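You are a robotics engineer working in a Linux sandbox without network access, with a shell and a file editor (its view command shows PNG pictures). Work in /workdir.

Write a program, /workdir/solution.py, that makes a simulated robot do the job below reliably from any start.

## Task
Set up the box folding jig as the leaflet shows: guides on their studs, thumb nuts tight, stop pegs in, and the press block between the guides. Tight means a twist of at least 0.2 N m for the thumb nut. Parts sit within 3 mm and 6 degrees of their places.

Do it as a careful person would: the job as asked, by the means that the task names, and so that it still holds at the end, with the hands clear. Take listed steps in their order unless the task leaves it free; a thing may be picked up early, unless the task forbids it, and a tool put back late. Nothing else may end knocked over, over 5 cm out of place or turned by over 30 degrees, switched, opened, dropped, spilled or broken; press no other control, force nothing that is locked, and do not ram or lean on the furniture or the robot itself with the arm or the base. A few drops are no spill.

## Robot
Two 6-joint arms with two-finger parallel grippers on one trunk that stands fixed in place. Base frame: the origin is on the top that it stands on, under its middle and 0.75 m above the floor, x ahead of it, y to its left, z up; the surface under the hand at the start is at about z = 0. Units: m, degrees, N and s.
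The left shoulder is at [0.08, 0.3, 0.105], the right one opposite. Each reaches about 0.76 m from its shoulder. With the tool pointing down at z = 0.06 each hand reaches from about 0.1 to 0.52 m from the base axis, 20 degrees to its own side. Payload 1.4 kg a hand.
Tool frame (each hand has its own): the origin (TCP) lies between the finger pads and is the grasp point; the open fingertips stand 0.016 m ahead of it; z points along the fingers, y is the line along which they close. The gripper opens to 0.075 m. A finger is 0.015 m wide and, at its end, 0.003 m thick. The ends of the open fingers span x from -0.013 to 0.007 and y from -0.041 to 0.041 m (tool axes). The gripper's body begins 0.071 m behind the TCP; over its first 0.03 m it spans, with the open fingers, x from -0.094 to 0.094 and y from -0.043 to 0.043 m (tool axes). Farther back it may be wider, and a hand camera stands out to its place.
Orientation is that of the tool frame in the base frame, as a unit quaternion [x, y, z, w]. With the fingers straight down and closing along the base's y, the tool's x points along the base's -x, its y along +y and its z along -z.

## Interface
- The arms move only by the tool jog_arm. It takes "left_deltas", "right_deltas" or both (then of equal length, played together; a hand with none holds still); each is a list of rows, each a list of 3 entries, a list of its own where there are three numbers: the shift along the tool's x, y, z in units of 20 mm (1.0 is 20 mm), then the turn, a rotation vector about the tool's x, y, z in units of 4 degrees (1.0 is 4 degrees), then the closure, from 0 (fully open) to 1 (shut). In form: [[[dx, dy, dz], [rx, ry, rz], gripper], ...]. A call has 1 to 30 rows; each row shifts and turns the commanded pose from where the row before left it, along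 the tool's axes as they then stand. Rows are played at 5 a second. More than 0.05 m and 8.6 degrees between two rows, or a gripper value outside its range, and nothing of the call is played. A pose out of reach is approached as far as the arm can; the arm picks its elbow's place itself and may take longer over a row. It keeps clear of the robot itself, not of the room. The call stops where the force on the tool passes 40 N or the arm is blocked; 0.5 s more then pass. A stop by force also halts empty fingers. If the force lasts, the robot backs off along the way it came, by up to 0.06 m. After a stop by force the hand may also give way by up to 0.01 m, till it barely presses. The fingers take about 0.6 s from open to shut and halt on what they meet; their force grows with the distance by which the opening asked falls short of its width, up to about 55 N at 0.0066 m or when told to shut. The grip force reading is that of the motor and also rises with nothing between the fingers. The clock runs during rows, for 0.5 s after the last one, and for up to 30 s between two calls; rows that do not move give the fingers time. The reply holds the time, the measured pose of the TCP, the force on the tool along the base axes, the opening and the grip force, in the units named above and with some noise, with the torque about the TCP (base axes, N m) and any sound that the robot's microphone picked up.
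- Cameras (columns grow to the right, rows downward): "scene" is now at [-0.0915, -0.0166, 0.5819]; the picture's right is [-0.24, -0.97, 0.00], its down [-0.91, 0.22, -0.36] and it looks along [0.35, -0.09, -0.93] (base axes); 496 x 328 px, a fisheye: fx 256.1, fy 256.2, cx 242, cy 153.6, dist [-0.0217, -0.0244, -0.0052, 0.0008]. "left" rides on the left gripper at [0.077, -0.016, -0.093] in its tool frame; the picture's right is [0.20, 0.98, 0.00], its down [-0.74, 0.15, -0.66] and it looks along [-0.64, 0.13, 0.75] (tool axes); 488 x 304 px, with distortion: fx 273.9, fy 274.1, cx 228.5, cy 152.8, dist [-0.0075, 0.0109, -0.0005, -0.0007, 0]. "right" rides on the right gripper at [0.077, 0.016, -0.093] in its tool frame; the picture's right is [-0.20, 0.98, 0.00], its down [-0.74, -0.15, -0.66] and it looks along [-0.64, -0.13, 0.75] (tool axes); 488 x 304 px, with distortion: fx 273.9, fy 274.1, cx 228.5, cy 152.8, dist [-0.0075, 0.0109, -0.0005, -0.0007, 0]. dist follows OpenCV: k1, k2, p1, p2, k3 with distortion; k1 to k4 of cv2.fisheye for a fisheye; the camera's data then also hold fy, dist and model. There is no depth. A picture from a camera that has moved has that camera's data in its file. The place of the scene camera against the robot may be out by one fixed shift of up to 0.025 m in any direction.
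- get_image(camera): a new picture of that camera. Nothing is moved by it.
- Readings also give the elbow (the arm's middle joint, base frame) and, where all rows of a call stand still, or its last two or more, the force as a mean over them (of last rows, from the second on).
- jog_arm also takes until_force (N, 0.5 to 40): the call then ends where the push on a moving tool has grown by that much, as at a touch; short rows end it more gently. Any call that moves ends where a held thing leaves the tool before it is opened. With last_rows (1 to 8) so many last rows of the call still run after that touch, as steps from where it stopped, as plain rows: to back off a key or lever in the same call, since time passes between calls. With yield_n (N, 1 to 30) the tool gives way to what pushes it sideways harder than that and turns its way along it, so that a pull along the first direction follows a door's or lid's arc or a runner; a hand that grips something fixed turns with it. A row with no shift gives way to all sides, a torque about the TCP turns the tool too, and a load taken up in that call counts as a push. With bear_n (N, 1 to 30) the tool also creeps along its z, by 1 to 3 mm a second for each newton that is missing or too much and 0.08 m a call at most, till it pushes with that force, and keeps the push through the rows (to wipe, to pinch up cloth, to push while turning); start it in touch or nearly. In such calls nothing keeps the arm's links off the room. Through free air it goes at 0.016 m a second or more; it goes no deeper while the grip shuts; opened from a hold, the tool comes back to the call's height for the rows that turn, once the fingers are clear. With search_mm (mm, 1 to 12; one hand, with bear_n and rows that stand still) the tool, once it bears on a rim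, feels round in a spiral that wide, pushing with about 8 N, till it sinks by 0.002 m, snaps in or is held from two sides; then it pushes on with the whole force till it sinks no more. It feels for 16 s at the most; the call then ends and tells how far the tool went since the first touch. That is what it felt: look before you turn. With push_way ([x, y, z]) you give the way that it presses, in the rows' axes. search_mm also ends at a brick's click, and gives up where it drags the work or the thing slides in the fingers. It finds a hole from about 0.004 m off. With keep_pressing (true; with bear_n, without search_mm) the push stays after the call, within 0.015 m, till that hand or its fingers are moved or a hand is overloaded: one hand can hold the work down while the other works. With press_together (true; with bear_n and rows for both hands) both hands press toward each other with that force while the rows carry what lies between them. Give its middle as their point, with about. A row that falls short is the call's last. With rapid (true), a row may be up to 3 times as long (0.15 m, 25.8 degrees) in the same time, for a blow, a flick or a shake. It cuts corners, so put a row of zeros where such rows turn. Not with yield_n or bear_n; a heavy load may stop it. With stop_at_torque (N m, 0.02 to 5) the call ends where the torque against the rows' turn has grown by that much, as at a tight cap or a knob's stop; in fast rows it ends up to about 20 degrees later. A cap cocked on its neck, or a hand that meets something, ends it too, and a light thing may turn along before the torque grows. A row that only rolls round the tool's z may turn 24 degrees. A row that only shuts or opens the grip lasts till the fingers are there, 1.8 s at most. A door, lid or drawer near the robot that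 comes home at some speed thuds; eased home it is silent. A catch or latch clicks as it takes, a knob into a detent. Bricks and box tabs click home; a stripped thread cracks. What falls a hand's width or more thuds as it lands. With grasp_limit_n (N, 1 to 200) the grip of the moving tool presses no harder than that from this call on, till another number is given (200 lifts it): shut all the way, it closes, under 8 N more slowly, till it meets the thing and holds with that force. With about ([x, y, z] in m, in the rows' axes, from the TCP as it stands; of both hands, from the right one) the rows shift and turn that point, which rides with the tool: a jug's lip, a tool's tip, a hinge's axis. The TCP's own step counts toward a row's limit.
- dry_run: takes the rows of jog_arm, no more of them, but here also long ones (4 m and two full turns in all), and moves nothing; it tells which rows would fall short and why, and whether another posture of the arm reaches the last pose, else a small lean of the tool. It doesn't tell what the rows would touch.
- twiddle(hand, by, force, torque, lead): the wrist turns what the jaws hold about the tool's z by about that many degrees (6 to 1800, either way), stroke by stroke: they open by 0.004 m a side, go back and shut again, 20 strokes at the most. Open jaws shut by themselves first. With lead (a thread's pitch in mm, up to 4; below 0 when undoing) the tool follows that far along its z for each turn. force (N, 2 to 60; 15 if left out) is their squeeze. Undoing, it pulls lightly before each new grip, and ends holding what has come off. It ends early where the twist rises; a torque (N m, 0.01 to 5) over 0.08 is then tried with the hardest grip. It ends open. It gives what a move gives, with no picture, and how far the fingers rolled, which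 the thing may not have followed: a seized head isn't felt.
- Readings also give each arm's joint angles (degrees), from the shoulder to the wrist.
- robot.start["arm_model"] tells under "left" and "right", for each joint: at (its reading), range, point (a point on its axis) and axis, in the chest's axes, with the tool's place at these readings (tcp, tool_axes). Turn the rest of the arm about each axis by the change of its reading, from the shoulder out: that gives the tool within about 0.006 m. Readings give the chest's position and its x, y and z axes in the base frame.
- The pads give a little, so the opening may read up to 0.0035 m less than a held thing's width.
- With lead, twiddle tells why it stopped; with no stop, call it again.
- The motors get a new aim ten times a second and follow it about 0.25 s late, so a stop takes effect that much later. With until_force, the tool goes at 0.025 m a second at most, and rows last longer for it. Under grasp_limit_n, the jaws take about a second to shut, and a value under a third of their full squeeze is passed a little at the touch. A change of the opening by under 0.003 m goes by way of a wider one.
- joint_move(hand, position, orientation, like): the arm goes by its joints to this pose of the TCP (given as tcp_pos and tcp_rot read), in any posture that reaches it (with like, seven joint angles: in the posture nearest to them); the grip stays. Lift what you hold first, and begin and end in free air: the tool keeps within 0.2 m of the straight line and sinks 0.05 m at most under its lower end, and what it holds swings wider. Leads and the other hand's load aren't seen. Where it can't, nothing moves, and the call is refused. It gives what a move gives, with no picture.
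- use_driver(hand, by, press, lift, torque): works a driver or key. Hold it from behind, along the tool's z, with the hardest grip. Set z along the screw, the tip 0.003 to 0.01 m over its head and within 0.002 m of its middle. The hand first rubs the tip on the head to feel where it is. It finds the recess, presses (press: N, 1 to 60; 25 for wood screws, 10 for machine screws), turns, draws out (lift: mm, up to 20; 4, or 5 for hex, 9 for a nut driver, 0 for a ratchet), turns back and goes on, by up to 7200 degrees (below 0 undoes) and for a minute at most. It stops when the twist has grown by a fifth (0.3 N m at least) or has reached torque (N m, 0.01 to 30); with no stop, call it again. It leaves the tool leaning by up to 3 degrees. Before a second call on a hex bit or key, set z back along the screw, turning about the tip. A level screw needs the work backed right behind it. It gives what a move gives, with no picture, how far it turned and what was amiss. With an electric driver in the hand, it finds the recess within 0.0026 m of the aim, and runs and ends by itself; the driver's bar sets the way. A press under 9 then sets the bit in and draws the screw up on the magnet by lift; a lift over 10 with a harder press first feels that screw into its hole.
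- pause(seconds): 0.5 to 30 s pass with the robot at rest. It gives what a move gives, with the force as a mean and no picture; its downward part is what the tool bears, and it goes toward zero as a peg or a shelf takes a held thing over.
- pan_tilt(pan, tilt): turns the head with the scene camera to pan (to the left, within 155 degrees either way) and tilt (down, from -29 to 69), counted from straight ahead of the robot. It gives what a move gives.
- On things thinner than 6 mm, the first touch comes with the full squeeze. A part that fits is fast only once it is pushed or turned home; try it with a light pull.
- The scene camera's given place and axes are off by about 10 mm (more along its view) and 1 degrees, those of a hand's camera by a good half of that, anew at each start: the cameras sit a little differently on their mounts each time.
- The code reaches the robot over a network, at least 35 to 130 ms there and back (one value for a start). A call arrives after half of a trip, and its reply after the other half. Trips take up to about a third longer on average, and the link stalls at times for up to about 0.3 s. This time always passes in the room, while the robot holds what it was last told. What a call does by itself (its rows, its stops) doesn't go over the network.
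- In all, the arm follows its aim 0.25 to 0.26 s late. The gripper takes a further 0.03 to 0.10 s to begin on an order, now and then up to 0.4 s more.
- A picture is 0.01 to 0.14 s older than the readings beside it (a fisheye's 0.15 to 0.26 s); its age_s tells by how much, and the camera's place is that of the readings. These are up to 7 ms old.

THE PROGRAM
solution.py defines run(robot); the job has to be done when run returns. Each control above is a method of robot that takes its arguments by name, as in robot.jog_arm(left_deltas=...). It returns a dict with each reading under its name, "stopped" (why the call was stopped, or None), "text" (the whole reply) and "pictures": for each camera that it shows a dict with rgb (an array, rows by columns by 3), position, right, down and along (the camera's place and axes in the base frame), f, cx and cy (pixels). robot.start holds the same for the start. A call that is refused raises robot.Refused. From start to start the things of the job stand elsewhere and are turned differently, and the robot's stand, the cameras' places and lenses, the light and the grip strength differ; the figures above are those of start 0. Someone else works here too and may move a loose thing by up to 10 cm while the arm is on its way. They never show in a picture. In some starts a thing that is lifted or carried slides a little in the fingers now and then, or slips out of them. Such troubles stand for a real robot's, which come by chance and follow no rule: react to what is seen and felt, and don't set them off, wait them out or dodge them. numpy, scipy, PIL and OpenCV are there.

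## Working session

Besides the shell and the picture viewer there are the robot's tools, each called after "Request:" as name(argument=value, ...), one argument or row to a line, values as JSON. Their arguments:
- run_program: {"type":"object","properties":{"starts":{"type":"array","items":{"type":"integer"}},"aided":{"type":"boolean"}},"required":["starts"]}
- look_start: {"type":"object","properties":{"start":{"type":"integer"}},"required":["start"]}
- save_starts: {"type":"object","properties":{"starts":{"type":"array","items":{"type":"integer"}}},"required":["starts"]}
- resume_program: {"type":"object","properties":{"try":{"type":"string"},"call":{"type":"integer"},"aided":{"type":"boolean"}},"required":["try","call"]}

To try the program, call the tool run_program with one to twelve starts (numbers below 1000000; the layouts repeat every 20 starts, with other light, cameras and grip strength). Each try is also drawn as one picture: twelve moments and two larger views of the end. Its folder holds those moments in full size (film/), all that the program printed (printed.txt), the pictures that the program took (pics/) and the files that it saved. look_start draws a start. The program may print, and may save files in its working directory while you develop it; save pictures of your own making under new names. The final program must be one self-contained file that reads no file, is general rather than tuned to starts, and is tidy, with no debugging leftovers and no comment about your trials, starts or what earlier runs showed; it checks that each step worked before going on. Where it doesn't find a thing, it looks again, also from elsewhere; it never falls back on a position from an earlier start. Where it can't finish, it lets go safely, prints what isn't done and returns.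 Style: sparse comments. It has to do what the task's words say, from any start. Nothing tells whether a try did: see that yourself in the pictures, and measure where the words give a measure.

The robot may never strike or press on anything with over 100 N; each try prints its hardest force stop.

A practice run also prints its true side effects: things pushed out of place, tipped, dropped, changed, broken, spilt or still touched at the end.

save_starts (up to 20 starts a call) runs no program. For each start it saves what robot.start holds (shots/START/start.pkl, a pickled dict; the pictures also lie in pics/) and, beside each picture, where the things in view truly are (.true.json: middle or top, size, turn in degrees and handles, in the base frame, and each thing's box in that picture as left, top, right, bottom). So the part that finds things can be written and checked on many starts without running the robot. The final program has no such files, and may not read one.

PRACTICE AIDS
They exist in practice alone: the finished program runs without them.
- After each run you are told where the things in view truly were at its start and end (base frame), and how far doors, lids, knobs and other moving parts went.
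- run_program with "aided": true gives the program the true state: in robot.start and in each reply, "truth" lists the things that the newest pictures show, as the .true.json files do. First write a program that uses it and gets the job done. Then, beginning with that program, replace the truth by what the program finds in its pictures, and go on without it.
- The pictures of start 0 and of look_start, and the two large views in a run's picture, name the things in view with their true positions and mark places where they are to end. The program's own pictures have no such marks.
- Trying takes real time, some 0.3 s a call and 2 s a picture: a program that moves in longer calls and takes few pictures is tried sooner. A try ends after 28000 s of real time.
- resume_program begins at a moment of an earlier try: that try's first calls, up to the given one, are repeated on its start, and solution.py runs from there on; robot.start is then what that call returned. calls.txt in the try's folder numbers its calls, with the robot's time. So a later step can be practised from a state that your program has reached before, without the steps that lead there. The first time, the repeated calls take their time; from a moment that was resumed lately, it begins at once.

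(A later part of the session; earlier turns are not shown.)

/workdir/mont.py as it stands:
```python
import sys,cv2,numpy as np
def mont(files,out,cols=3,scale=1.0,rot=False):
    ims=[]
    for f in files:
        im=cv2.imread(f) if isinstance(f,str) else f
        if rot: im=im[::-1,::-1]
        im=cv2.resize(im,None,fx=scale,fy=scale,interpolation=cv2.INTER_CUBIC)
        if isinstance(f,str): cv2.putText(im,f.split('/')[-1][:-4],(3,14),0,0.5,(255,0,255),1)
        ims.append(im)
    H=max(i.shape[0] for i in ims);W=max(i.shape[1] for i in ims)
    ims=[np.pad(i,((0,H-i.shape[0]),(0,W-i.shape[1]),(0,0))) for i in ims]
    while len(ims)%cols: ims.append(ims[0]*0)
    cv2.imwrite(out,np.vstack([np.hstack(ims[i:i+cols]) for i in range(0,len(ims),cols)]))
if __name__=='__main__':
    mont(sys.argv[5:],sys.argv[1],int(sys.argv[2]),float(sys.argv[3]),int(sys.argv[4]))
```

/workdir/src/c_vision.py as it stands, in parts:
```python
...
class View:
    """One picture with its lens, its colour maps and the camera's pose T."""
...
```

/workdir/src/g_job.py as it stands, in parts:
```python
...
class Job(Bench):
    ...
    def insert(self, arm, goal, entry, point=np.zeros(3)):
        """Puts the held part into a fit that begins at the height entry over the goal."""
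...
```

```bash
cd /workdir && cat runs/009_start7/log.txt
```

```text
[8 9s] survey [('blue g', [72.0, 201.0]), ('blue g', [66.0, 310.0]), ('yellow', [-60.0, 210.0]), ('yellow', [-62.0, 313.0]), ('press ', [67.0, -260.0]), ('thumb ', [-50.0, -187.0]), ('thumb ', [-50.0, -292.0]), ('thumb ', [-50.0, -344.0]), ('thumb ', [-50.0, -240.0]), ('stop p', [-119.0, -227.0]), ('stop p', [-117.0, -294.0])]
[10 15s]   look left [23.23  6.47 -3.71  3.86  0.48 -2.32] mat 142/143 board 50/90
[12 19s]   look left [ 1.17  1.97 -0.13 -0.38 -0.47  0.19] mat 149/153 board 10/51 plate 0/7
[14 22s]   look left [ 0.08 -0.51  0.13  0.04 -0.28 -0.01] mat 168/169 board 17/55 plate 0/19
[14 22s] SNAP cal
[14 22s] plan blue guide 0.5594 [ 10.67  30.64  75.62  71.64  87.24 -72.35]
[16 28s]   look left [-0.64  0.39  1.7  -0.44 -0.09  0.01] mat 41/43 board 0/106 blue 135/190
[19 32s]   look left [ 0.04 -0.19 -0.05 -0.11  0.02  0.01] mat 10/12 board 0/42 blue 166/248
[19 32s] at part [ 0.39 -0.68 -0.18  0.16 -0.09 -0.4 ]
[20 33s] width 0.0134
[23 38s]   look left [-0.26 -1.66  0.46 -0.02  0.04 -0.13] mat 107/107 board 19/57 plate 0/7 blue 187/221
[25 40s]   look left [ 0.09  0.47 -0.03  0.06  0.    0.08] mat 105/105 board 30/65 plate 0/7 blue 190/221
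[25 40s] hover [-0.4   0.12 23.96 -0.07  0.06 -0.39] grip [ -0.37 -45.08  25.17]
[25 40s] trim [ 0.76 -0.62]
[26 42s] trim [0.34 0.33]
[27 44s] trim [0.16 0.43]
[28 45s] trim [0.35 0.63]
[30 47s]   look left [0.03 0.37 0.11 0.04 0.04 0.02] mat 105/105 board 31/68 plate 0/7 blue 189/221
[30 47s] hover [ 0.95 -0.31 23.8  -0.15 -0.21 -0.33] grip [ -0.41 -45.12  25.13]
[30 47s] trim [-0.62 -0.17]
[31 49s] trim [-0.67 -0.33]
[32 50s] trim [0.49 0.46]
[33 52s] trim [-0.57 -0.22]
[35 53s]   look left [-0.07  0.03  0.17  0.05 -0.05  0.01] mat 104/104 board 30/67 plate 0/7 blue 188/220
[35 53s] hover [ 0.8  -0.36 23.98 -0.24 -0.05 -0.29] grip [ -0.42 -45.14  25.07]
[36 55s] sunk [-0.9   1.75 13.17  1.45  1.33 -0.32] [-1.7  2.4  0.4]
[37 57s] seat [-1.1  -0.28  0.73 -0.05 -0.17  0.18] [ 3.7 -3.   2.1]
[41 62s]   look left [ 0.48  0.51  0.1   0.05 -0.04  0.14] mat 109/109 board 31/66 plate 0/6 blue 161/178
[41 62s] placed [-0.91  0.76  1.06  0.52  0.87  0.46]
[41 62s] SNAP near
[41 62s] plan blue guide 0.6638 [-13.76  28.75  78.22  69.15  93.32  72.89]
[43 69s]   look left [ 0.08  1.29 -0.31 -0.09 -0.23  0.2 ] board 78/110 blue 108/175 yellow 37/63
[47 74s]   look left [ 0.17 -0.02  0.4  -0.02 -0.17  0.1 ] board 52/88 blue 145/258 yellow 23/39
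[47 74s] at part [-0.32  0.37  0.15  0.01  0.17  0.03]
[48 76s] width 0.0132
[51 84s]   look left [-0.78 -0.43 -0.15  0.09  0.01 -0.04] mat 82/82 board 16/32 blue 200/232
[53 86s]   look left [-0.24 -0.52 -0.09  0.05 -0.02 -0.1 ] mat 101/101 board 16/35 blue 198/233
[53 86s] hover [-0.21 -0.9  22.9   0.18  0.22 -0.46] grip [ 1.85 45.16 24.75]
[53 86s] trim [0.4  0.73]
[54 88s] trim [0.46 0.94]
[55 89s] trim [-0.2   1.85]
[56 91s] trim [ 1.71 -0.88]
[58 92s]   look left [ 0.27  0.42 -0.2  -0.09 -0.   -0.03] mat 102/102 board 15/32 blue 197/231
[58 92s] hover [ 0.46 -0.06 24.23  0.46 -0.02 -0.45] grip [ 1.78 45.18 24.85]
[59 94s] sunk [-0.86  0.45 12.28  1.2   1.03 -0.6 ] [-3.2  2.8 -0.2]
[60 96s] seat [ 0.48  0.88  0.14 -0.11 -0.22  0.21] [ 5.4 -3.9  2.3]
[64 101s]   look left [-0.   -0.36  0.05 -0.04 -0.05  0.03] mat 107/108 board 15/43 plate 0/9 blue 157/159
[64 101s] placed [-0.13  0.53 -0.21  0.4  -0.03 -0.02]
[64 101s] SNAP far
[64 101s] plan yellow guide 0.5375 [-24.4    3.61 111.45  62.54  88.66  70.41]
[66 108s]   look left [-1.96 -1.44 -0.43 -0.29 -0.15  0.08] board 98/103 LOST yellow guide
[66 108s] plan yellow guide 0.5375 [-24.29   4.06 110.84  62.71  88.93  70.44]
[68 110s]   look left [-0.16  0.24  0.19 -0.03 -0.05  0.05] board 99/104 LOST yellow guide
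[68 110s] plan yellow guide 0.5376 [-24.2    4.11 110.82  62.7   88.97  70.48]
[70 112s]   look left [ 0.16  0.09  0.01 -0.03 -0.1   0.08] board 99/104 LOST yellow guide
[70 112s] plan yellow guide 0.5374 [-24.16   4.14 110.78  62.78  89.03  70.45]
[72 114s]   look left [-0.34 -0.04  0.12 -0.02  0.06 -0.04] board 99/104 LOST yellow guide
[74 117s]   look left [ 0.38  0.16 -0.01 -0.05 -0.24  0.13] board 71/78 LOST yellow guide
[74 117s] at part [ 0.36  0.58  0.72  0.02 -0.03  0.13]
[75 120s] width 0.0134
[78 126s]   look left [-0.31 -0.98  0.3   0.08 -0.08 -0.02] mat 92/92 board 9/42 blue 61/96 yellow 22/38 LOST yellow guide
[81 130s]   look left [ 0.35  0.42  0.05 -0.   -0.03  0.07] mat 91/91 board 8/39 blue 57/95 yellow 20/40 LOST yellow guide
[81 130s] hover [ 0.28  1.21 23.12  0.1  -0.05  0.09] grip [-0.45 44.44 24.15]
[81 130s] trim [ 0.1  -1.42]
[82 132s] trim [-2.11  0.15]
[83 134s] trim [-0.34 -0.33]
[84 135s] trim [-0.48  0.32]
[86 137s]   look left [-0.2  -0.51 -0.06 -0.   -0.01 -0.04] mat 90/91 board 7/38 blue 60/95 yellow 21/39 LOST yellow guide
[86 137s] hover [-0.13 -0.46 23.03 -0.26  0.06  0.12] grip [-0.28 43.93 24.22]
[86 137s] trim [0.5  0.26]
[87 139s] trim [-1.68  1.2 ]
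[88 140s] trim [-1.16  1.42]
[89 142s] trim [0.51 0.47]
[91 144s]   look left [ 0.2   0.51 -0.1  -0.12  0.03  0.06] mat 91/91 board 7/39 blue 63/98 yellow 26/43 LOST yellow guide
[91 144s] hover [ 0.78  0.59 23.13 -0.17 -0.1   0.12] grip [-0.42 44.39 24.42]
[91 144s] trim [-0.4 -0.8]
[92 146s] trim [-0.05  0.  ]
[93 148s] sunk [-0.12  0.29 12.96  0.18  1.28  0.21] [-1.7  1.2 -0.2]
[94 150s] seat [ 1.31 -0.92 -0.72 -0.12 -0.79 -0.02] [ 4.2 -2.6  2.9]
[98 154s]   look left [ 0.35  0.74  0.22  0.08 -0.09  0.04] mat 111/112 board 10/45 blue 57/91 yellow 138/161 LOST yellow guide
[98 154s] placed [ 0.87 -0.52 -1.01 -0.12 -0.67  0.09]
[98 154s] SNAP left
[98 154s] Traceback (most recent call last):
  File "/workdir/harness.py", line 65, in dev
    body(job)
    ~~~~^^^^^
  File "solution.py", line 6, in body
    j.mount_guide(c,s); snap(j,s)
    ~~~~~~~~~~~~~^^^^^
  File "/workdir/src/g_job.py", line 167, in mount_guide
    grip, goal = self.pick(arm, part, target)
                 ~~~~~~~~~^^^^^^^^^^^^^^^^^^^
  File "/workdir/src/g_job.py", line 85, in pick
    raise Trouble("no grip")
f_eyes.Trouble: no grip

[98 154s] END real 496 cpu 13
```

```bash
cd /workdir/runs/009_start7 && ls; python ../../mont.py /tmp/m.png 2 1.0 0 v0016.jpg v0019.jpg v0030.jpg v0066.jpg v0074.jpg v0081.jpg
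```

```text
calls.txt
film
film.png
log.txt
pics
printed.txt
rec.pkl
snap_0014.pkl
snap_0041.pkl
snap_0064.pkl
snap_0098.pkl
solution.py
v0008.jpg
v0010.jpg
v0012.jpg
v0014.jpg
v0016.jpg
v0019.jpg
v0023.jpg
v0025.jpg
v0030.jpg
v0035.jpg
v0041.jpg
v0043.jpg
v0047.jpg
v0051.jpg
v0053.jpg
v0058.jpg
v0064.jpg
v0066.jpg
v0068.jpg
v0070.jpg
v0072.jpg
v0074.jpg
v0078.jpg
v0081.jpg
v0086.jpg
v0091.jpg
v0098.jpg
```

View /tmp/m.png

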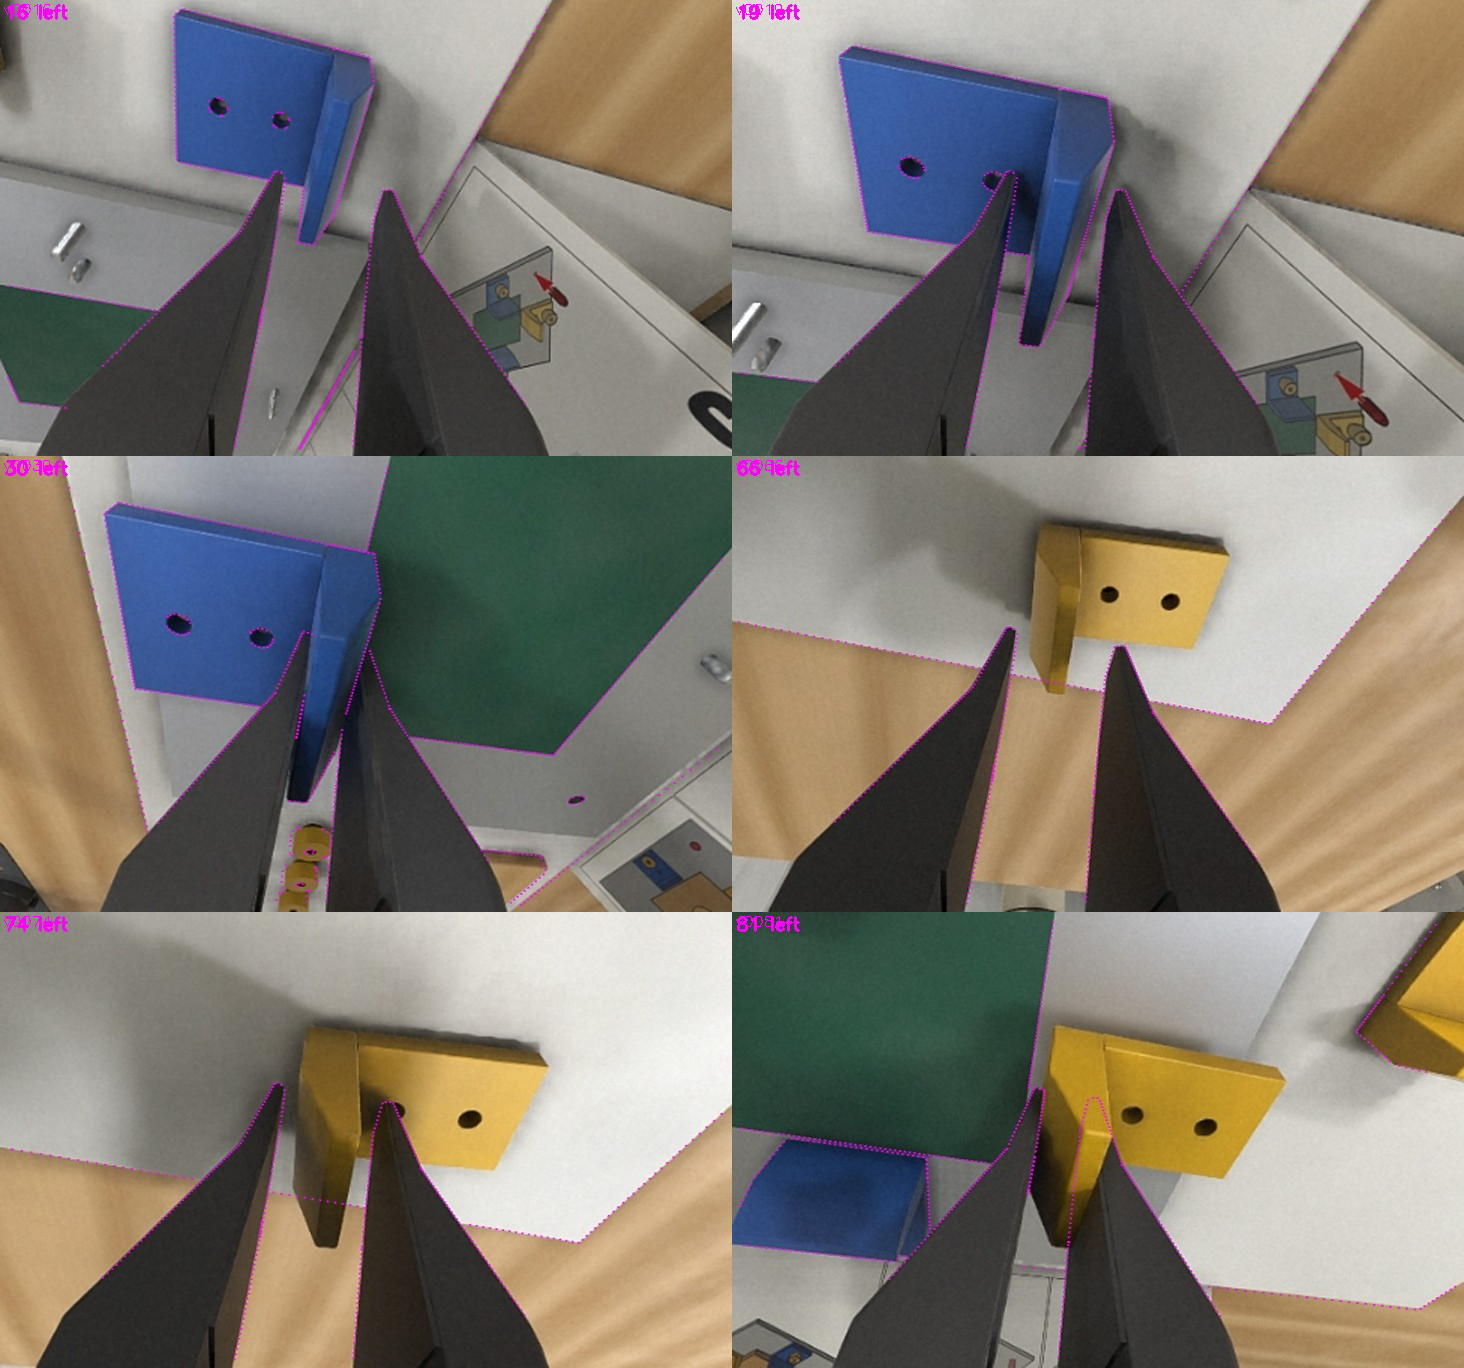

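```bash
cd /workdir/runs && for r in 009_start3 009_start1; do echo == $r; grep -v trim $r/log.txt | cut -c1-200 | tail -n +4; done; grep -v trim 009_start12/log.txt | cut -c1-180 | sed -n 28,75p; tail -1 009_start12/log.txt
```

```text
== 009_start3
[14 23s]   look left [-0.13  0.32  0.94 -0.02 -0.02 -0.2 ] mat 159/160 board 70/122 plate 0/16
[14 23s] SNAP cal
[14 23s] plan blue guide 0.4453 [ -5.76  24.77  85.45  71.24  89.51 -11.2 ]
[16 26s]   look left [ 0.58 -0.21  0.04 -0.12 -0.28  0.1 ] board 35/103 blue 150/182 blue 123/176
[18 29s]   look left [ 0.1   0.22  0.09 -0.08 -0.13 -0.02] board 21/72 blue 172/223 blue 149/218
[18 29s] at part [ 0.3  -0.82  0.51  0.26  0.35  0.04]
[19 30s] width 0.0132
[22 36s]   look left [ 0.   -0.84  0.21  0.19  0.05 -0.13] mat 134/134 board 34/77 plate 0/7 blue 169/188
[25 40s]   look left [ 0.4   0.33  0.02  0.05 -0.06  0.11] mat 129/129 board 34/80 plate 0/7 blue 170/188
[25 40s] hover [ 0.92 -0.39 24.72 -0.07  0.01  0.06] grip [ -0.1  -45.    24.63]
[27 41s]   look left [ 0.04  0.27  0.06  0.03 -0.01  0.07] mat 128/128 board 34/80 plate 0/7 blue 171/188
[27 41s] hover [ 0.71 -0.65 24.72 -0.14  0.1   0.04] grip [ -0.11 -45.02  24.65]
[28 43s] sunk [-1.23  1.13 13.06  2.03  1.8   0.11] [-1.3  1.9  0.6]
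[29 45s] seat [-0.44 -0.38  1.01 -0.21  0.11 -0.07] [ 2.4 -3.2  3.4]
[33 49s]   look left [ 0.55  0.62  0.17  0.08 -0.02  0.05] mat 117/117 board 32/88 plate 0/7 blue 153/161
[33 49s] placed [-0.51  0.68  0.98  0.47  0.69  0.14]
[33 49s] SNAP near
[33 49s] plan blue guide 0.5597 [-23.09  27.22  81.85  72.64  89.99  60.8 ]
[35 56s]   look left [-0.46 -0.26 -0.75 -0.08  0.06 -0.02] board 82/125 blue 91/149 LOST yellow guide
[38 60s]   look left [-0.17 -0.39  0.04  0.05 -0.05  0.08] board 50/85 blue 111/224 yellow 28/44
[38 60s] at part [-0.11  0.56  1.23  0.1   0.11  0.23]
[39 62s] width 0.0132
[42 70s]   look left [ 0.14 -0.1  -0.45 -0.05 -0.04  0.12] mat 87/87 board 17/33 blue 174/205
[44 72s]   look left [-0.42 -0.53  0.01 -0.01 -0.02 -0.09] mat 99/99 board 15/43 blue 177/204
[44 72s] hover [-0.27 -1.92 20.95 -0.23 -0.03 -0.54] grip [-0.15 45.15 23.68]
[49 79s]   look left [ 0.23  0.38 -0.02 -0.09  0.06  0.03] mat 98/98 board 12/40 blue 178/206
[49 79s] hover [-0.17 -0.06 21.24  0.44 -0.13 -0.68] grip [-0.21 45.18 23.74]
[50 81s] sunk [-1.06  0.47 13.22  1.02  0.75 -0.69] [-1.4  0.3 -0.3]
[51 83s] seat [-0.05  0.65 -0.17 -0.01 -0.13  0.28] [ 4.3 -2.8  2.1]
[55 87s]   look left [ 0.45  0.35 -0.34  0.01 -0.08  0.1 ] mat 117/120 board 13/43 blue 6/7 blue 155/159
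[55 87s] placed [-0.39  0.62  0.44  0.79  0.21 -0.05]
[55 87s] SNAP far
[55 87s] plan yellow guide 0.4929 [-36.17   1.96 113.7   65.22  90.4   57.41]
[57 94s]   look left [-1.08 -0.44  0.01 -0.33 -0.23  0.04] board 104/108 LOST yellow guide
[57 94s] plan yellow guide 0.4937 [-35.91   2.25 113.43  65.15  90.75  57.71]
[59 96s]   look left [-0.12 -0.23 -0.06 -0.06 -0.04  0.04] board 103/108 LOST yellow guide
[59 96s] plan yellow guide 0.4936 [-35.89   2.3  113.36  65.17  90.81  57.69]
[61 98s]   look left [-0.36  0.02  0.08 -0.05 -0.    0.02] board 106/109 LOST yellow guide
[61 98s] plan yellow guide 0.4937 [-35.82   2.33 113.34  65.13  90.84  57.74]
[63 100s]   look left [-0.09  0.52  0.37  0.06 -0.01  0.04] board 104/109 LOST yellow guide
[65 103s]   look left [-0.05 -0.09  0.01 -0.06 -0.18  0.11] board 77/84 LOST yellow guide
[65 103s] at part [ 0.27  0.15 -0.03  0.03 -0.05 -0.33]
[66 105s] width 0.0132
[68 110s] TEXT jog_arm stopped in row 10 (left hand): the held thing left the tool; the commanded pose is now the measured one ['stopped in row 10 (left hand): the held thing left the tool; the comman
[68 110s] Traceback (most recent call last):
  File "/workdir/harness.py", line 65, in dev
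    body(job)
    ~~~~^^^^^
  File "solution.py", line 6, in body
    j.mount_guide(c,s); snap(j,s)
    ~~~~~~~~~~~~~^^^^^
  File "/workdir/src/g_job.py", line 168, in mount_guide
    self.insert(arm, goal, STUD_TOP - PLATE_TOP)
    ~~~~~~~~~~~^^^^^^^^^^^^^^^^^^^^^^^^^^^^^^^^^
  File "/workdir/src/g_job.py", line 128, in insert
    self.travel(arm, self.above(arm, goal @ inv(arm.grip), entry + 12 * MM))
    ~~~~~~~~~~~^^^^^^^^^^^^^^^^^^^^^^^^^^^^^^^^^^^^^^^^^^^^^^^^^^^^^^^^^^^^^
  File "/workdir/src/g_job.py", line 30, in travel
    raise Trouble(stopped)
f_eyes.Trouble: stopped in row 10 (left hand): the held thing left the tool; the commanded pose is now the measured one

[68 110s] END real 352 cpu 9
== 009_start1
[14 23s]   look left [-0.25 -0.48 -0.1   0.13 -0.11 -0.03] mat 156/158 board 14/52 plate 0/18
[14 23s] SNAP cal
[14 23s] plan blue guide 0.5429 [-0.11 23.84 85.   65.11 94.55 36.46]
[16 26s]   look left [ 0.51  2.18  2.74 -0.19 -0.41  0.07] board 34/80 blue 82/120 blue 136/146 LOST yellow guide
[20 32s]   look left [ 0.47 -0.7  -0.12 -0.05 -0.13  0.01] board 26/59 blue 55/97 blue 179/249 yellow 16/17 LOST yellow guide
[20 32s] at part [ 0.82  0.2   0.19 -0.25  0.1  -0.44]
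[21 34s] width 0.0133
[24 41s]   look left [ 0.78 -0.03  0.48 -0.03  0.01  0.09] mat 95/96 board 43/78 plate 0/7 blue 182/233 LOST yellow guide
[27 45s]   look left [-0.33 -0.42 -0.22  0.05  0.02  0.04] mat 95/96 board 40/67 plate 0/7 blue 186/234 LOST yellow guide
[27 45s] hover [-1.15 -1.18 24.2  -0.13  0.22 -0.13] grip [  1.24 -45.14  25.43]
[32 52s]   look left [0.68 0.41 0.09 0.09 0.   0.02] mat 95/95 board 42/73 plate 0/7 blue 186/233 LOST yellow guide
[32 52s] hover [ 1.28  0.38 24.03  0.46 -0.53 -0.07] grip [  1.22 -45.16  25.39]
[35 56s]   look left [-0.71 -0.33  0.01 -0.07  0.03 -0.07] mat 96/97 board 41/71 plate 0/7 blue 188/234 LOST yellow guide
[35 56s] hover [-0.09 -0.95 24.5   0.07 -0.02 -0.07] grip [  1.23 -45.16  25.37]
[37 59s] sunk [-1.54  1.18 13.63  1.83  1.15 -0.27] [-1.7  1.3  1.3]
[38 61s] seat [-0.65  0.65  0.77 -0.19  0.05  0.15] [ 2.5 -3.7  2.4]
[42 66s]   look left [-0.05 -0.24  0.01  0.05 -0.07 -0.09] mat 93/93 board 44/77 plate 0/7 blue 121/138 LOST yellow guide
[42 66s] placed [-1.09  0.8   1.08  1.35  1.01  0.39]
[42 66s] SNAP near
[42 66s] plan blue guide 0.664 [-11.61  30.46  75.76  71.09  97.25  73.79]
[44 72s]   look left [ 0.63  1.25 -0.26 -0.09 -0.2   0.16] board 76/105 blue 100/181 yellow 25/49
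[47 77s]   look left [ 0.06 -0.2  -0.2  -0.03 -0.02  0.02] board 52/109 LOST blue guide LOST yellow guide
[47 77s] at part [-0.45 -0.82 -0.47 -0.12  0.26 -0.22]
[48 79s] width 0.0133
[51 87s]   look left [ 0.17 -0.08 -0.09 -0.03 -0.01  0.03] mat 109/109 board 20/44 LOST blue guide LOST yellow guide
[54 91s]   look left [-0.2   0.37 -0.31  0.02  0.04 -0.04] mat 102/102 board 18/42 LOST blue guide LOST yellow guide
[54 91s] hover [-0.21 -0.19 23.03 -0.14  0.12  0.15] grip [ 2.61 45.56 26.53]
[55 94s] sunk [-1.77  1.48 18.37  0.33  0.61  0.14] [-3.7  3.2  2.2]
[56 96s] seat [ 0.63 -1.75 14.25 -0.91 -1.55 -0.27] [ 2.2 -0.7  0.3]
[57 98s] seat [-0.04  1.14 -2.28 -0.3  -0.04  0.49] [-0.8  0.   3.9]
[61 103s]   look left [ 0.39 -0.1   0.37 -0.14 -0.02  0.06] mat 110/110 board 19/45 plate 0/9 blue 172/172 LOST yellow guide
[61 103s] placed [-0.31  0.49 -0.16  0.45  0.16  0.38]
[61 103s] SNAP far
[61 103s] plan yellow guide 0.4309 [ 17.92  10.02 104.43  64.69  91.64 -14.77]
[63 107s]   look left [-1.21 -0.86  0.34 -0.1  -0.01 -0.02] mat 68/69 board 0/34 plate 0/18 yellow 102/167 LOST yellow guide
[67 113s]   look left [ 0.57  0.07  0.08 -0.07 -0.09  0.09] mat 45/45 board 0/21 yellow 162/220 LOST yellow guide
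[67 113s] at part [-1.72  0.54 -0.87 -0.04  0.53 -0.27]
[68 114s] width 0.0133
[71 119s]   look left [ 0.12 -0.3   0.31 -0.04 -0.1  -0.03] mat 97/97 board 9/45 blue 68/109 yellow 174/200 LOST yellow guide
[73 121s]   look left [ 0.01  0.41 -0.16 -0.02 -0.02  0.07] mat 92/92 board 8/35 blue 66/105 yellow 174/202 LOST yellow guide
[73 121s] hover [-1.23  0.71 22.22  0.25  0.38 -0.11] grip [ 2.21 45.23 26.08]
[77 126s]   look left [-0.1   0.16  0.1   0.03 -0.04  0.07] mat 91/91 board 6/35 blue 73/105 yellow 171/203 LOST yellow guide
[77 126s] hover [ 0.37 -0.05 21.67  0.2  -0.07 -0.2 ] grip [ 2.17 45.27 26.02]
[78 128s] sunk [-1.07  1.24 15.11  0.74  1.21 -0.06] [-2.   1.2 -0.4]
[79 130s] seat [-0.72 -0.58  0.37 -0.03 -0.03  0.1 ] [ 4.8 -1.4  2.7]
[83 135s]   look left [-0.2  -0.39  0.04  0.05  0.01 -0.04] mat 90/91 board 11/50 blue 70/103 yellow 118/153 LOST yellow guide
[83 135s] placed [-0.69  0.16  0.19  0.06  0.24 -0.19]
[83 135s] SNAP left
[83 135s] Traceback (most recent call last):
  File "/workdir/harness.py", line 65, in dev
    body(job)
    ~~~~^^^^^
  File "solution.py", line 6, in body
    j.mount_guide(c,s); snap(j,s)
    ~~~~~~~~~~~~~^^^^^
  File "/workdir/src/g_job.py", line 166, in mount_guide
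    part = min(parts, key=lambda part: (self.choose(arm, part, target) or [99])[0])
ValueError: min() iterable argument is empty

[83 135s] END real 443 cpu 10
[58 95s]   look left [-1.06  0.98 -1.26 -0.04 -0.12  0.1 ] mat 132/133 board 17/36 blue 191/216
[62 100s]   look left [-0.64 -0.43  0.26 -0.01 -0.05 -0.12] mat 131/131 board 18/34 blue 191/215
[62 100s] hover [ 3.61 -4.46 28.37 -0.86 -1.22 -0.18] grip [ 3.1  45.39 25.73]
[67 107s]   look left [ 0.16  0.51 -0.28 -0.11 -0.02  0.04] mat 133/133 board 18/34 blue 189/215
[67 107s] hover [ 4.33 -4.1  29.11 -0.74 -1.5  -0.22] grip [ 3.08 45.41 25.73]
[72 114s]   look left [ 0.49 -0.25 -0.38  0.01 -0.16  0.05] mat 134/134 board 18/35 blue 192/215
[72 114s] hover [ 4.29 -3.49 29.28 -0.72 -1.51 -0.17] grip [ 3.08 45.42 25.7 ]
[77 123s] sunk [ 10.74 -11.43  19.63  -1.26  -1.83  -0.32] [-3.9  2.2  3.5]
[81 128s]   look left [-0.89 -0.08 -1.04 -0.03 -0.12 -0.03] mat 115/115 board 15/35 blue 194/217
[81 128s] hover [ 0.23 -1.23 21.78  0.12 -0.59 -0.08] grip [ 3.13 45.53 25.27]
[86 135s]   look left [ 0.47  0.32 -0.33 -0.03  0.01  0.01] mat 108/108 board 16/45 blue 180/205
[86 135s] hover [-0.51  0.73 12.27  1.12 -0.02 -0.22] grip [ 3.12 45.52 25.3 ]
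[87 136s] sunk [-0.91  1.58 12.85  1.12 -0.01 -0.22] [ 3.5 -2.6 -1.2]
[88 138s] seat [ 1.35  0.61  0.44 -0.07 -0.44  0.14] [ 4.7 -5.1  2.1]
[92 142s]   look left [ 0.67  0.32 -0.95 -0.05 -0.33  0.1 ] mat 107/107 board 19/48 plate 0/8 blue 180/181
[92 142s] placed [-0.38  0.48 -0.12  0.55  0.22  0.48]
[92 142s] SNAP far
[92 142s] plan yellow guide 0.5566 [  8.18   4.45 110.1   61.85  90.21  74.49]
[94 149s]   look left [-0.64  0.07 -0.66 -0.15 -0.39  0.08] board 75/97 yellow 44/61 LOST yellow guide
[94 149s] plan yellow guide 0.5566 [  8.15   4.76 109.83  61.87  90.29  74.48]
[96 151s]   look left [-0.79  0.1   0.14 -0.01  0.01  0.03] board 78/103 yellow 37/60 LOST yellow guide
[96 151s] plan yellow guide 0.5564 [  8.15   4.91 109.71  61.81  90.29  74.45]
[98 154s]   look left [ 0.28  0.19 -0.17 -0.02 -0.08 -0.03] board 74/99 yellow 33/59 LOST yellow guide
[98 154s] plan yellow guide 0.5568 [  8.19   4.89 109.69  61.9   90.29  74.53]
[100 156s]   look left [-0.05  0.04 -0.01 -0.03 -0.06 -0.  ] board 78/103 yellow 36/57 LOST yellow guide
[102 159s]   look left [-0.23 -0.11 -0.09 -0.13 -0.1   0.01] board 56/73 yellow 25/41 LOST yellow guide
[102 159s] at part [ 0.3   0.26 -0.35  0.15 -0.26  0.29]
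[103 161s] width 0.0131
[106 166s]   look left [ 0.43 -0.66  0.3  -0.05 -0.11  0.07] mat 119/119 board 19/50 blue 87/118 LOST yellow guide
[108 169s]   look left [ 0.31  0.35 -0.25  0.04 -0.06  0.08] mat 111/111 board 12/42 blue 74/109 LOST yellow guide
[108 169s] hover [ 0.81  1.04 24.53  0.16 -0.13 -0.02] grip [-1.61 42.77 26.05]
[113 176s]   look left [ 0.41  0.5   0.08 -0.02 -0.04  0.04] mat 106/106 board 10/42 blue 79/109 LOST yellow guide
[113 176s] hover [ 2.08  0.14 24.21 -0.21 -0.4   0.04] grip [-1.99 43.27 25.99]
[116 180s]   look left [ 0.11 -0.55  0.05  0.05 -0.05  0.01] mat 101/101 board 10/41 blue 75/106 LOST yellow guide
[116 180s] hover [ 0.64 -1.34 24.6  -0.46  0.12  0.06] grip [-2.12 42.74 25.9 ]
[121 189s] sunk [-4.66  1.99 19.61  0.59  1.89  0.15] [-3.1  1.2  3. ]
[123 191s]   look left [ 0.87  0.12  0.07 -0.06  0.    0.18] mat 104/104 board 10/41 blue 75/107 LOST yellow guide
[123 191s] hover [ 2.39 -0.81 24.72 -0.36 -0.15  0.24] grip [-2.85 42.85 25.87]
[128 198s]   look left [ 0.2   0.21  0.12  0.06 -0.04  0.09] mat 107/107 board 12/43 blue 77/107 LOST yellow guide
[128 198s] hover [ 1.11  0.3  25.41 -0.1   0.13  0.33] grip [-2.99 43.1  25.69]
[133 205s]   look left [ 0.27 -0.3  -0.01  0.    0.02 -0.05] mat 103/103 board 10/41 blue 70/108 LOST yellow guide
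[133 205s] hover [ 2.33 -1.39 25.33 -0.44 -0.05  0.32] grip [-3.29 42.8  25.7 ]
[138 214s] sunk [-2.39  0.76 19.73  0.49  1.56  0.28] [-3.   1.6  1.9]
[140 216s]   look left [ 0.55  0.4   0.17 -0.04 -0.04  0.1 ] mat 107/107 board 11/41 blue 80/106 LOST yellow guide
[140 216s] hover [ 0.79  1.16 23.28  0.15  0.11  0.2 ] grip [-3.78 43.21 25.55]
[145 223s]   look left [-0.93 -0.53 -0.05  0.02 -0.02 -0.1 ] mat 132/132 board 19/46 blue 65/93 LOST yellow guide
[145 223s] hover [-15.39   7.45  27.21   1.51   3.51   0.16] grip [-2.94 42.67 25.64]
[148 228s]   look left [ 0.3  -0.1   0.09 -0.1   0.01  0.04] mat 104/104 board 10/41 blue 84/105 LOST yellow guide
[243 373s] END real 1100 cpu 25
```

```bash
cd /workdir && cat > rp.py <<'E'
"""Offline replay of recorded looks."""
import sys; sys.path.insert(0,'/workdir')
from harness import *
import harness
from mont import mont
def load(run):
    st,REC,LOOK=pickle.load(open(f'/workdir/runs/{run}/rec.pkl','rb')); return st,REC,LOOK
def pic(REC,n,first=0):
    return list(REC[n-1-first][2]['pictures'].values())[0]
def maps(p,which=('yellow','wood','dark')):
    v=View(p); return np.dstack([v.maps[k] for k in which[::-1]])*255
E
python - <<'E'
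from rp import *
st,REC,LOOK=load('009_start7')
for n,pts in ((66,[(290,65),(215,90),(225,62),(100,220),(420,250),(200,60)]),(74,[(300,130),(215,150),(215,200),(100,220),(420,280)]),(81,[(300,130),(215,100),(215,190)])):
    v=View(pic(REC,n))
    for x,y in pts: print(n,(x,y),pic(REC,n)['rgb'][y,x],v.rgb[y,x],v.maps['yellow'][y,x],v.maps['wood'][y,x])
print(REC[65][2].keys()); print(REC[65][2].get('truth'))
E
```

```text
66 (290, 65) [216 181 104] [211.74 178.27 105.62] 0.22326584 1.0
66 (215, 90) [121  94  46] [118.37  92.86  46.73] 0.43299845 1.0
66 (225, 62) [112  86  40] [109.89  85.45  41.39] 0.5271351 1.0
66 (100, 220) [42 43 41] [39.79 40.24 40.15] 0.0 0.0
66 (420, 250) [191 159 118] [185.95 156.78 121.04] 0.0 0.90289295
66 (200, 60) [66 63 54] [64.7  61.45 54.62] 0.0 0.0
74 (300, 130) [219 178  96] [215.14 177.02  98.95] 0.36079958 1.0
74 (215, 150) [86 65 33] [83.81 64.94 33.71] 0.23759182 1.0
74 (215, 200) [51 41 19] [49.33 39.3  19.41] 0.2554675 1.0
74 (100, 220) [41 40 40] [41.05 40.59 41.73] 0.0 0.0
74 (420, 280) [195 157 116] [190.96 157.04 120.02] 0.0 1.0
81 (300, 130) [184 144  38] [179.72 141.31  38.15] 1.0 0.0
81 (215, 100) [190 144  32] [185.63 143.44  33.83] 1.0 0.0
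81 (215, 190) [36 29 15] [36.33 29.36 16.13] 0.0 1.0
dict_keys(['stopped', 'text', 'taken', 'truth', 'pictures'])
[{'name': 'blue guide', 'centre': [0.268, 0.055, 0.042], 'size': [0.058, 0.068, 0.044], 'yaw': -89.0, 'tilt': 0, 'foot_top_z': [0.02, 0.064]}, {'name': 'blue guide', 'centre': [0.461, 0.055, 0.042], 'size': [0.058, 0.068, 0.044], 'yaw': 90.0, 'tilt': 0, 'foot_top_z': [0.02, 0.064]}, {'name': 'yellow guide', 'centre': [0.308, 0.264, 0.03], 'size': [0.042, 0.068, 0.044], 'yaw': -93.0, 'tilt': 0, 'foot_top_z': [0.008, 0.052]}, {'name': 'yellow guide', 'centre': [0.308, 0.367, 0.03], 'size': [0.042, 0.068, 0.044], 'yaw': -83.0, 'tilt': 0, 'foot_top_z': [0.008, 0.052]}, {'name': 'stop peg', 'centre': [0.25, -0.172, 0.032], 'size': [0.016, 0.016, 0.041], 'yaw': 90.0, 'tilt': 0, 'foot_top_z': [0.011, 0.052]}, {'name': 'stop peg', 'centre': [0.25, -0.238, 0.032], 'size': [0.016, 0.016, 0.041], 'yaw': 90.0, 'tilt': 0, 'foot_top_z': [0.011, 0.052]}, {'name': 'wooden press block', 'centre': [0.435, -0.205, 0.041], 'size': [0.137, 0.119, 0.066], 'yaw': -90.0, 'tilt': 0, 'foot_top_z': [0.008, 0.074]}, {'name': 'thumb nut', 'centre': [0.317, -0.132, 0.016], 'size': [0.026, 0.026, 0.016], 'yaw': 90.0, 'tilt': 0, 'foot_top_z': [0.008, 0.024]}, {'name': 'thumb nut', 'centre': [0.317, -0.184, 0.016], 'size': [0.026, 0.026, 0.016], 'yaw': 90.0, 'tilt': 0, 'foot_top_z': [0.008, 0.024]}, {'name': 'thumb nut', 'centre': [0.317, -0.236, 0.016], 'size': [0.026, 0.026, 0.016], 'yaw': 90.0, 'tilt': 0, 'foot_top_z': [0.008, 0.024]}, {'name': 'thumb nut', 'centre': [0.317, -0.288, 0.016], 'size': [0.026, 0.026, 0.016], 'yaw': 90.0, 'tilt': 0, 'foot_top_z': [0.008, 0.024]}, {'name': 'jig plate', 'centre': [0.365, 0.055, 0.025], 'size': [0.287, 0.269, 0.033], 'yaw': -90.0, 'tilt': 0, 'foot_top_z':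 [0.008, 0.041]}, {'name': 'white parts board', 'centre': [0.365, 0.055, 0.01], 'size': [0.74, 0.32, 0.02], 'yaw': -90.0, 'tilt': 0, 'foot_top_z': [0.0, 0.02]}, {'name': 'jig leaflet', 'centre': [0.622, 0.055, 0.133], 'size': [0.42, 0.193, 0.265], 'yaw': -90.0, 'tilt': 0, 'foot_top_z': [0.0, 0.265]}]
```

```bash
cd /workdir/runs && for r in 009*; do echo $r; ls -l --time-style=full-iso $r | awk '{print $7,$9}' | sort | sed -n '2p;$p'; done; head -30 009_start7/calls.txt | cut -c1-150; cd ..; python - <<'E'
from rp import *
st,REC,LOOK=load('009_start7')
a=pic(REC,19)['rgb'][10:250,50:290,::-1]; b=pic(REC,74)['rgb'][50:240,160:400,::-1]
mont([a,b],'/tmp/m.png',2,3.2)
print([ (n,k) for n,k,o in REC][3], REC[20][2].keys(), REC[18][2]['taken'])
E
```

```text
009_start1
00:00:00.000000000 calls.txt
10:32:07.673187644 film
009_start12
00:00:00.000000000 calls.txt
10:43:15.993157630 film
009_start3
00:00:00.000000000 calls.txt
10:30:32.909191899 film
009_start7
00:00:00.000000000 calls.txt
10:33:01.457185228 film
1 1.1 s pan_tilt
2 2.2 s pause
3 2.3 s get_image
4 3.2 s joint_move
5 5.8 s jog_arm
6 6.6 s joint_move
7 9.2 s jog_arm
8 9.3 s get_image
9 15.4 s jog_arm
10 15.5 s get_image
11 18.9 s jog_arm
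12 19.0 s get_image
13 22.5 s jog_arm
14 22.9 s get_image
15 27.7 s jog_arm
16 27.8 s get_image
17 30.1 s jog_arm
18 31.7 s jog_arm
19 31.7 s get_image
20 33.2 s jog_arm
21 35.0 s jog_arm
22 38.3 s jog_arm
23 38.3 s get_image
24 40.3 s jog_arm
25 40.3 s get_image
26 42.1 s jog_arm
27 43.6 s jog_arm
28 45.2 s jog_arm
29 46.8 s jog_arm
30 46.9 s get_image
('joint_move', {'hand': 'left', 'position': [0.4000369554736719, 0.29277953889336794, 0.1223589964988667], 'orientation': [-0.004191983640690902, 0.9999302034533247, -0.010035462707804846, 0.004615732140066143]}) dict_keys(['stopped', 'text', 'time_s', 'left_tcp_pos', 'left_tcp_rot', 'left_wrist_force', 'left_torque', 'left_width', 'left_grip_force', 'left_joint angles', 'left_elbow', 'right_tcp_pos', 'right_tcp_rot', 'right_wrist_force', 'right_torque', 'right_width', 'right_grip_force', 'right_joint angles', 'right_elbow', "left joints allow a turn about the tool's z of", 'chest position', 'chest axes', 'head pan, tilt', 'truth', 'pictures']) 
```

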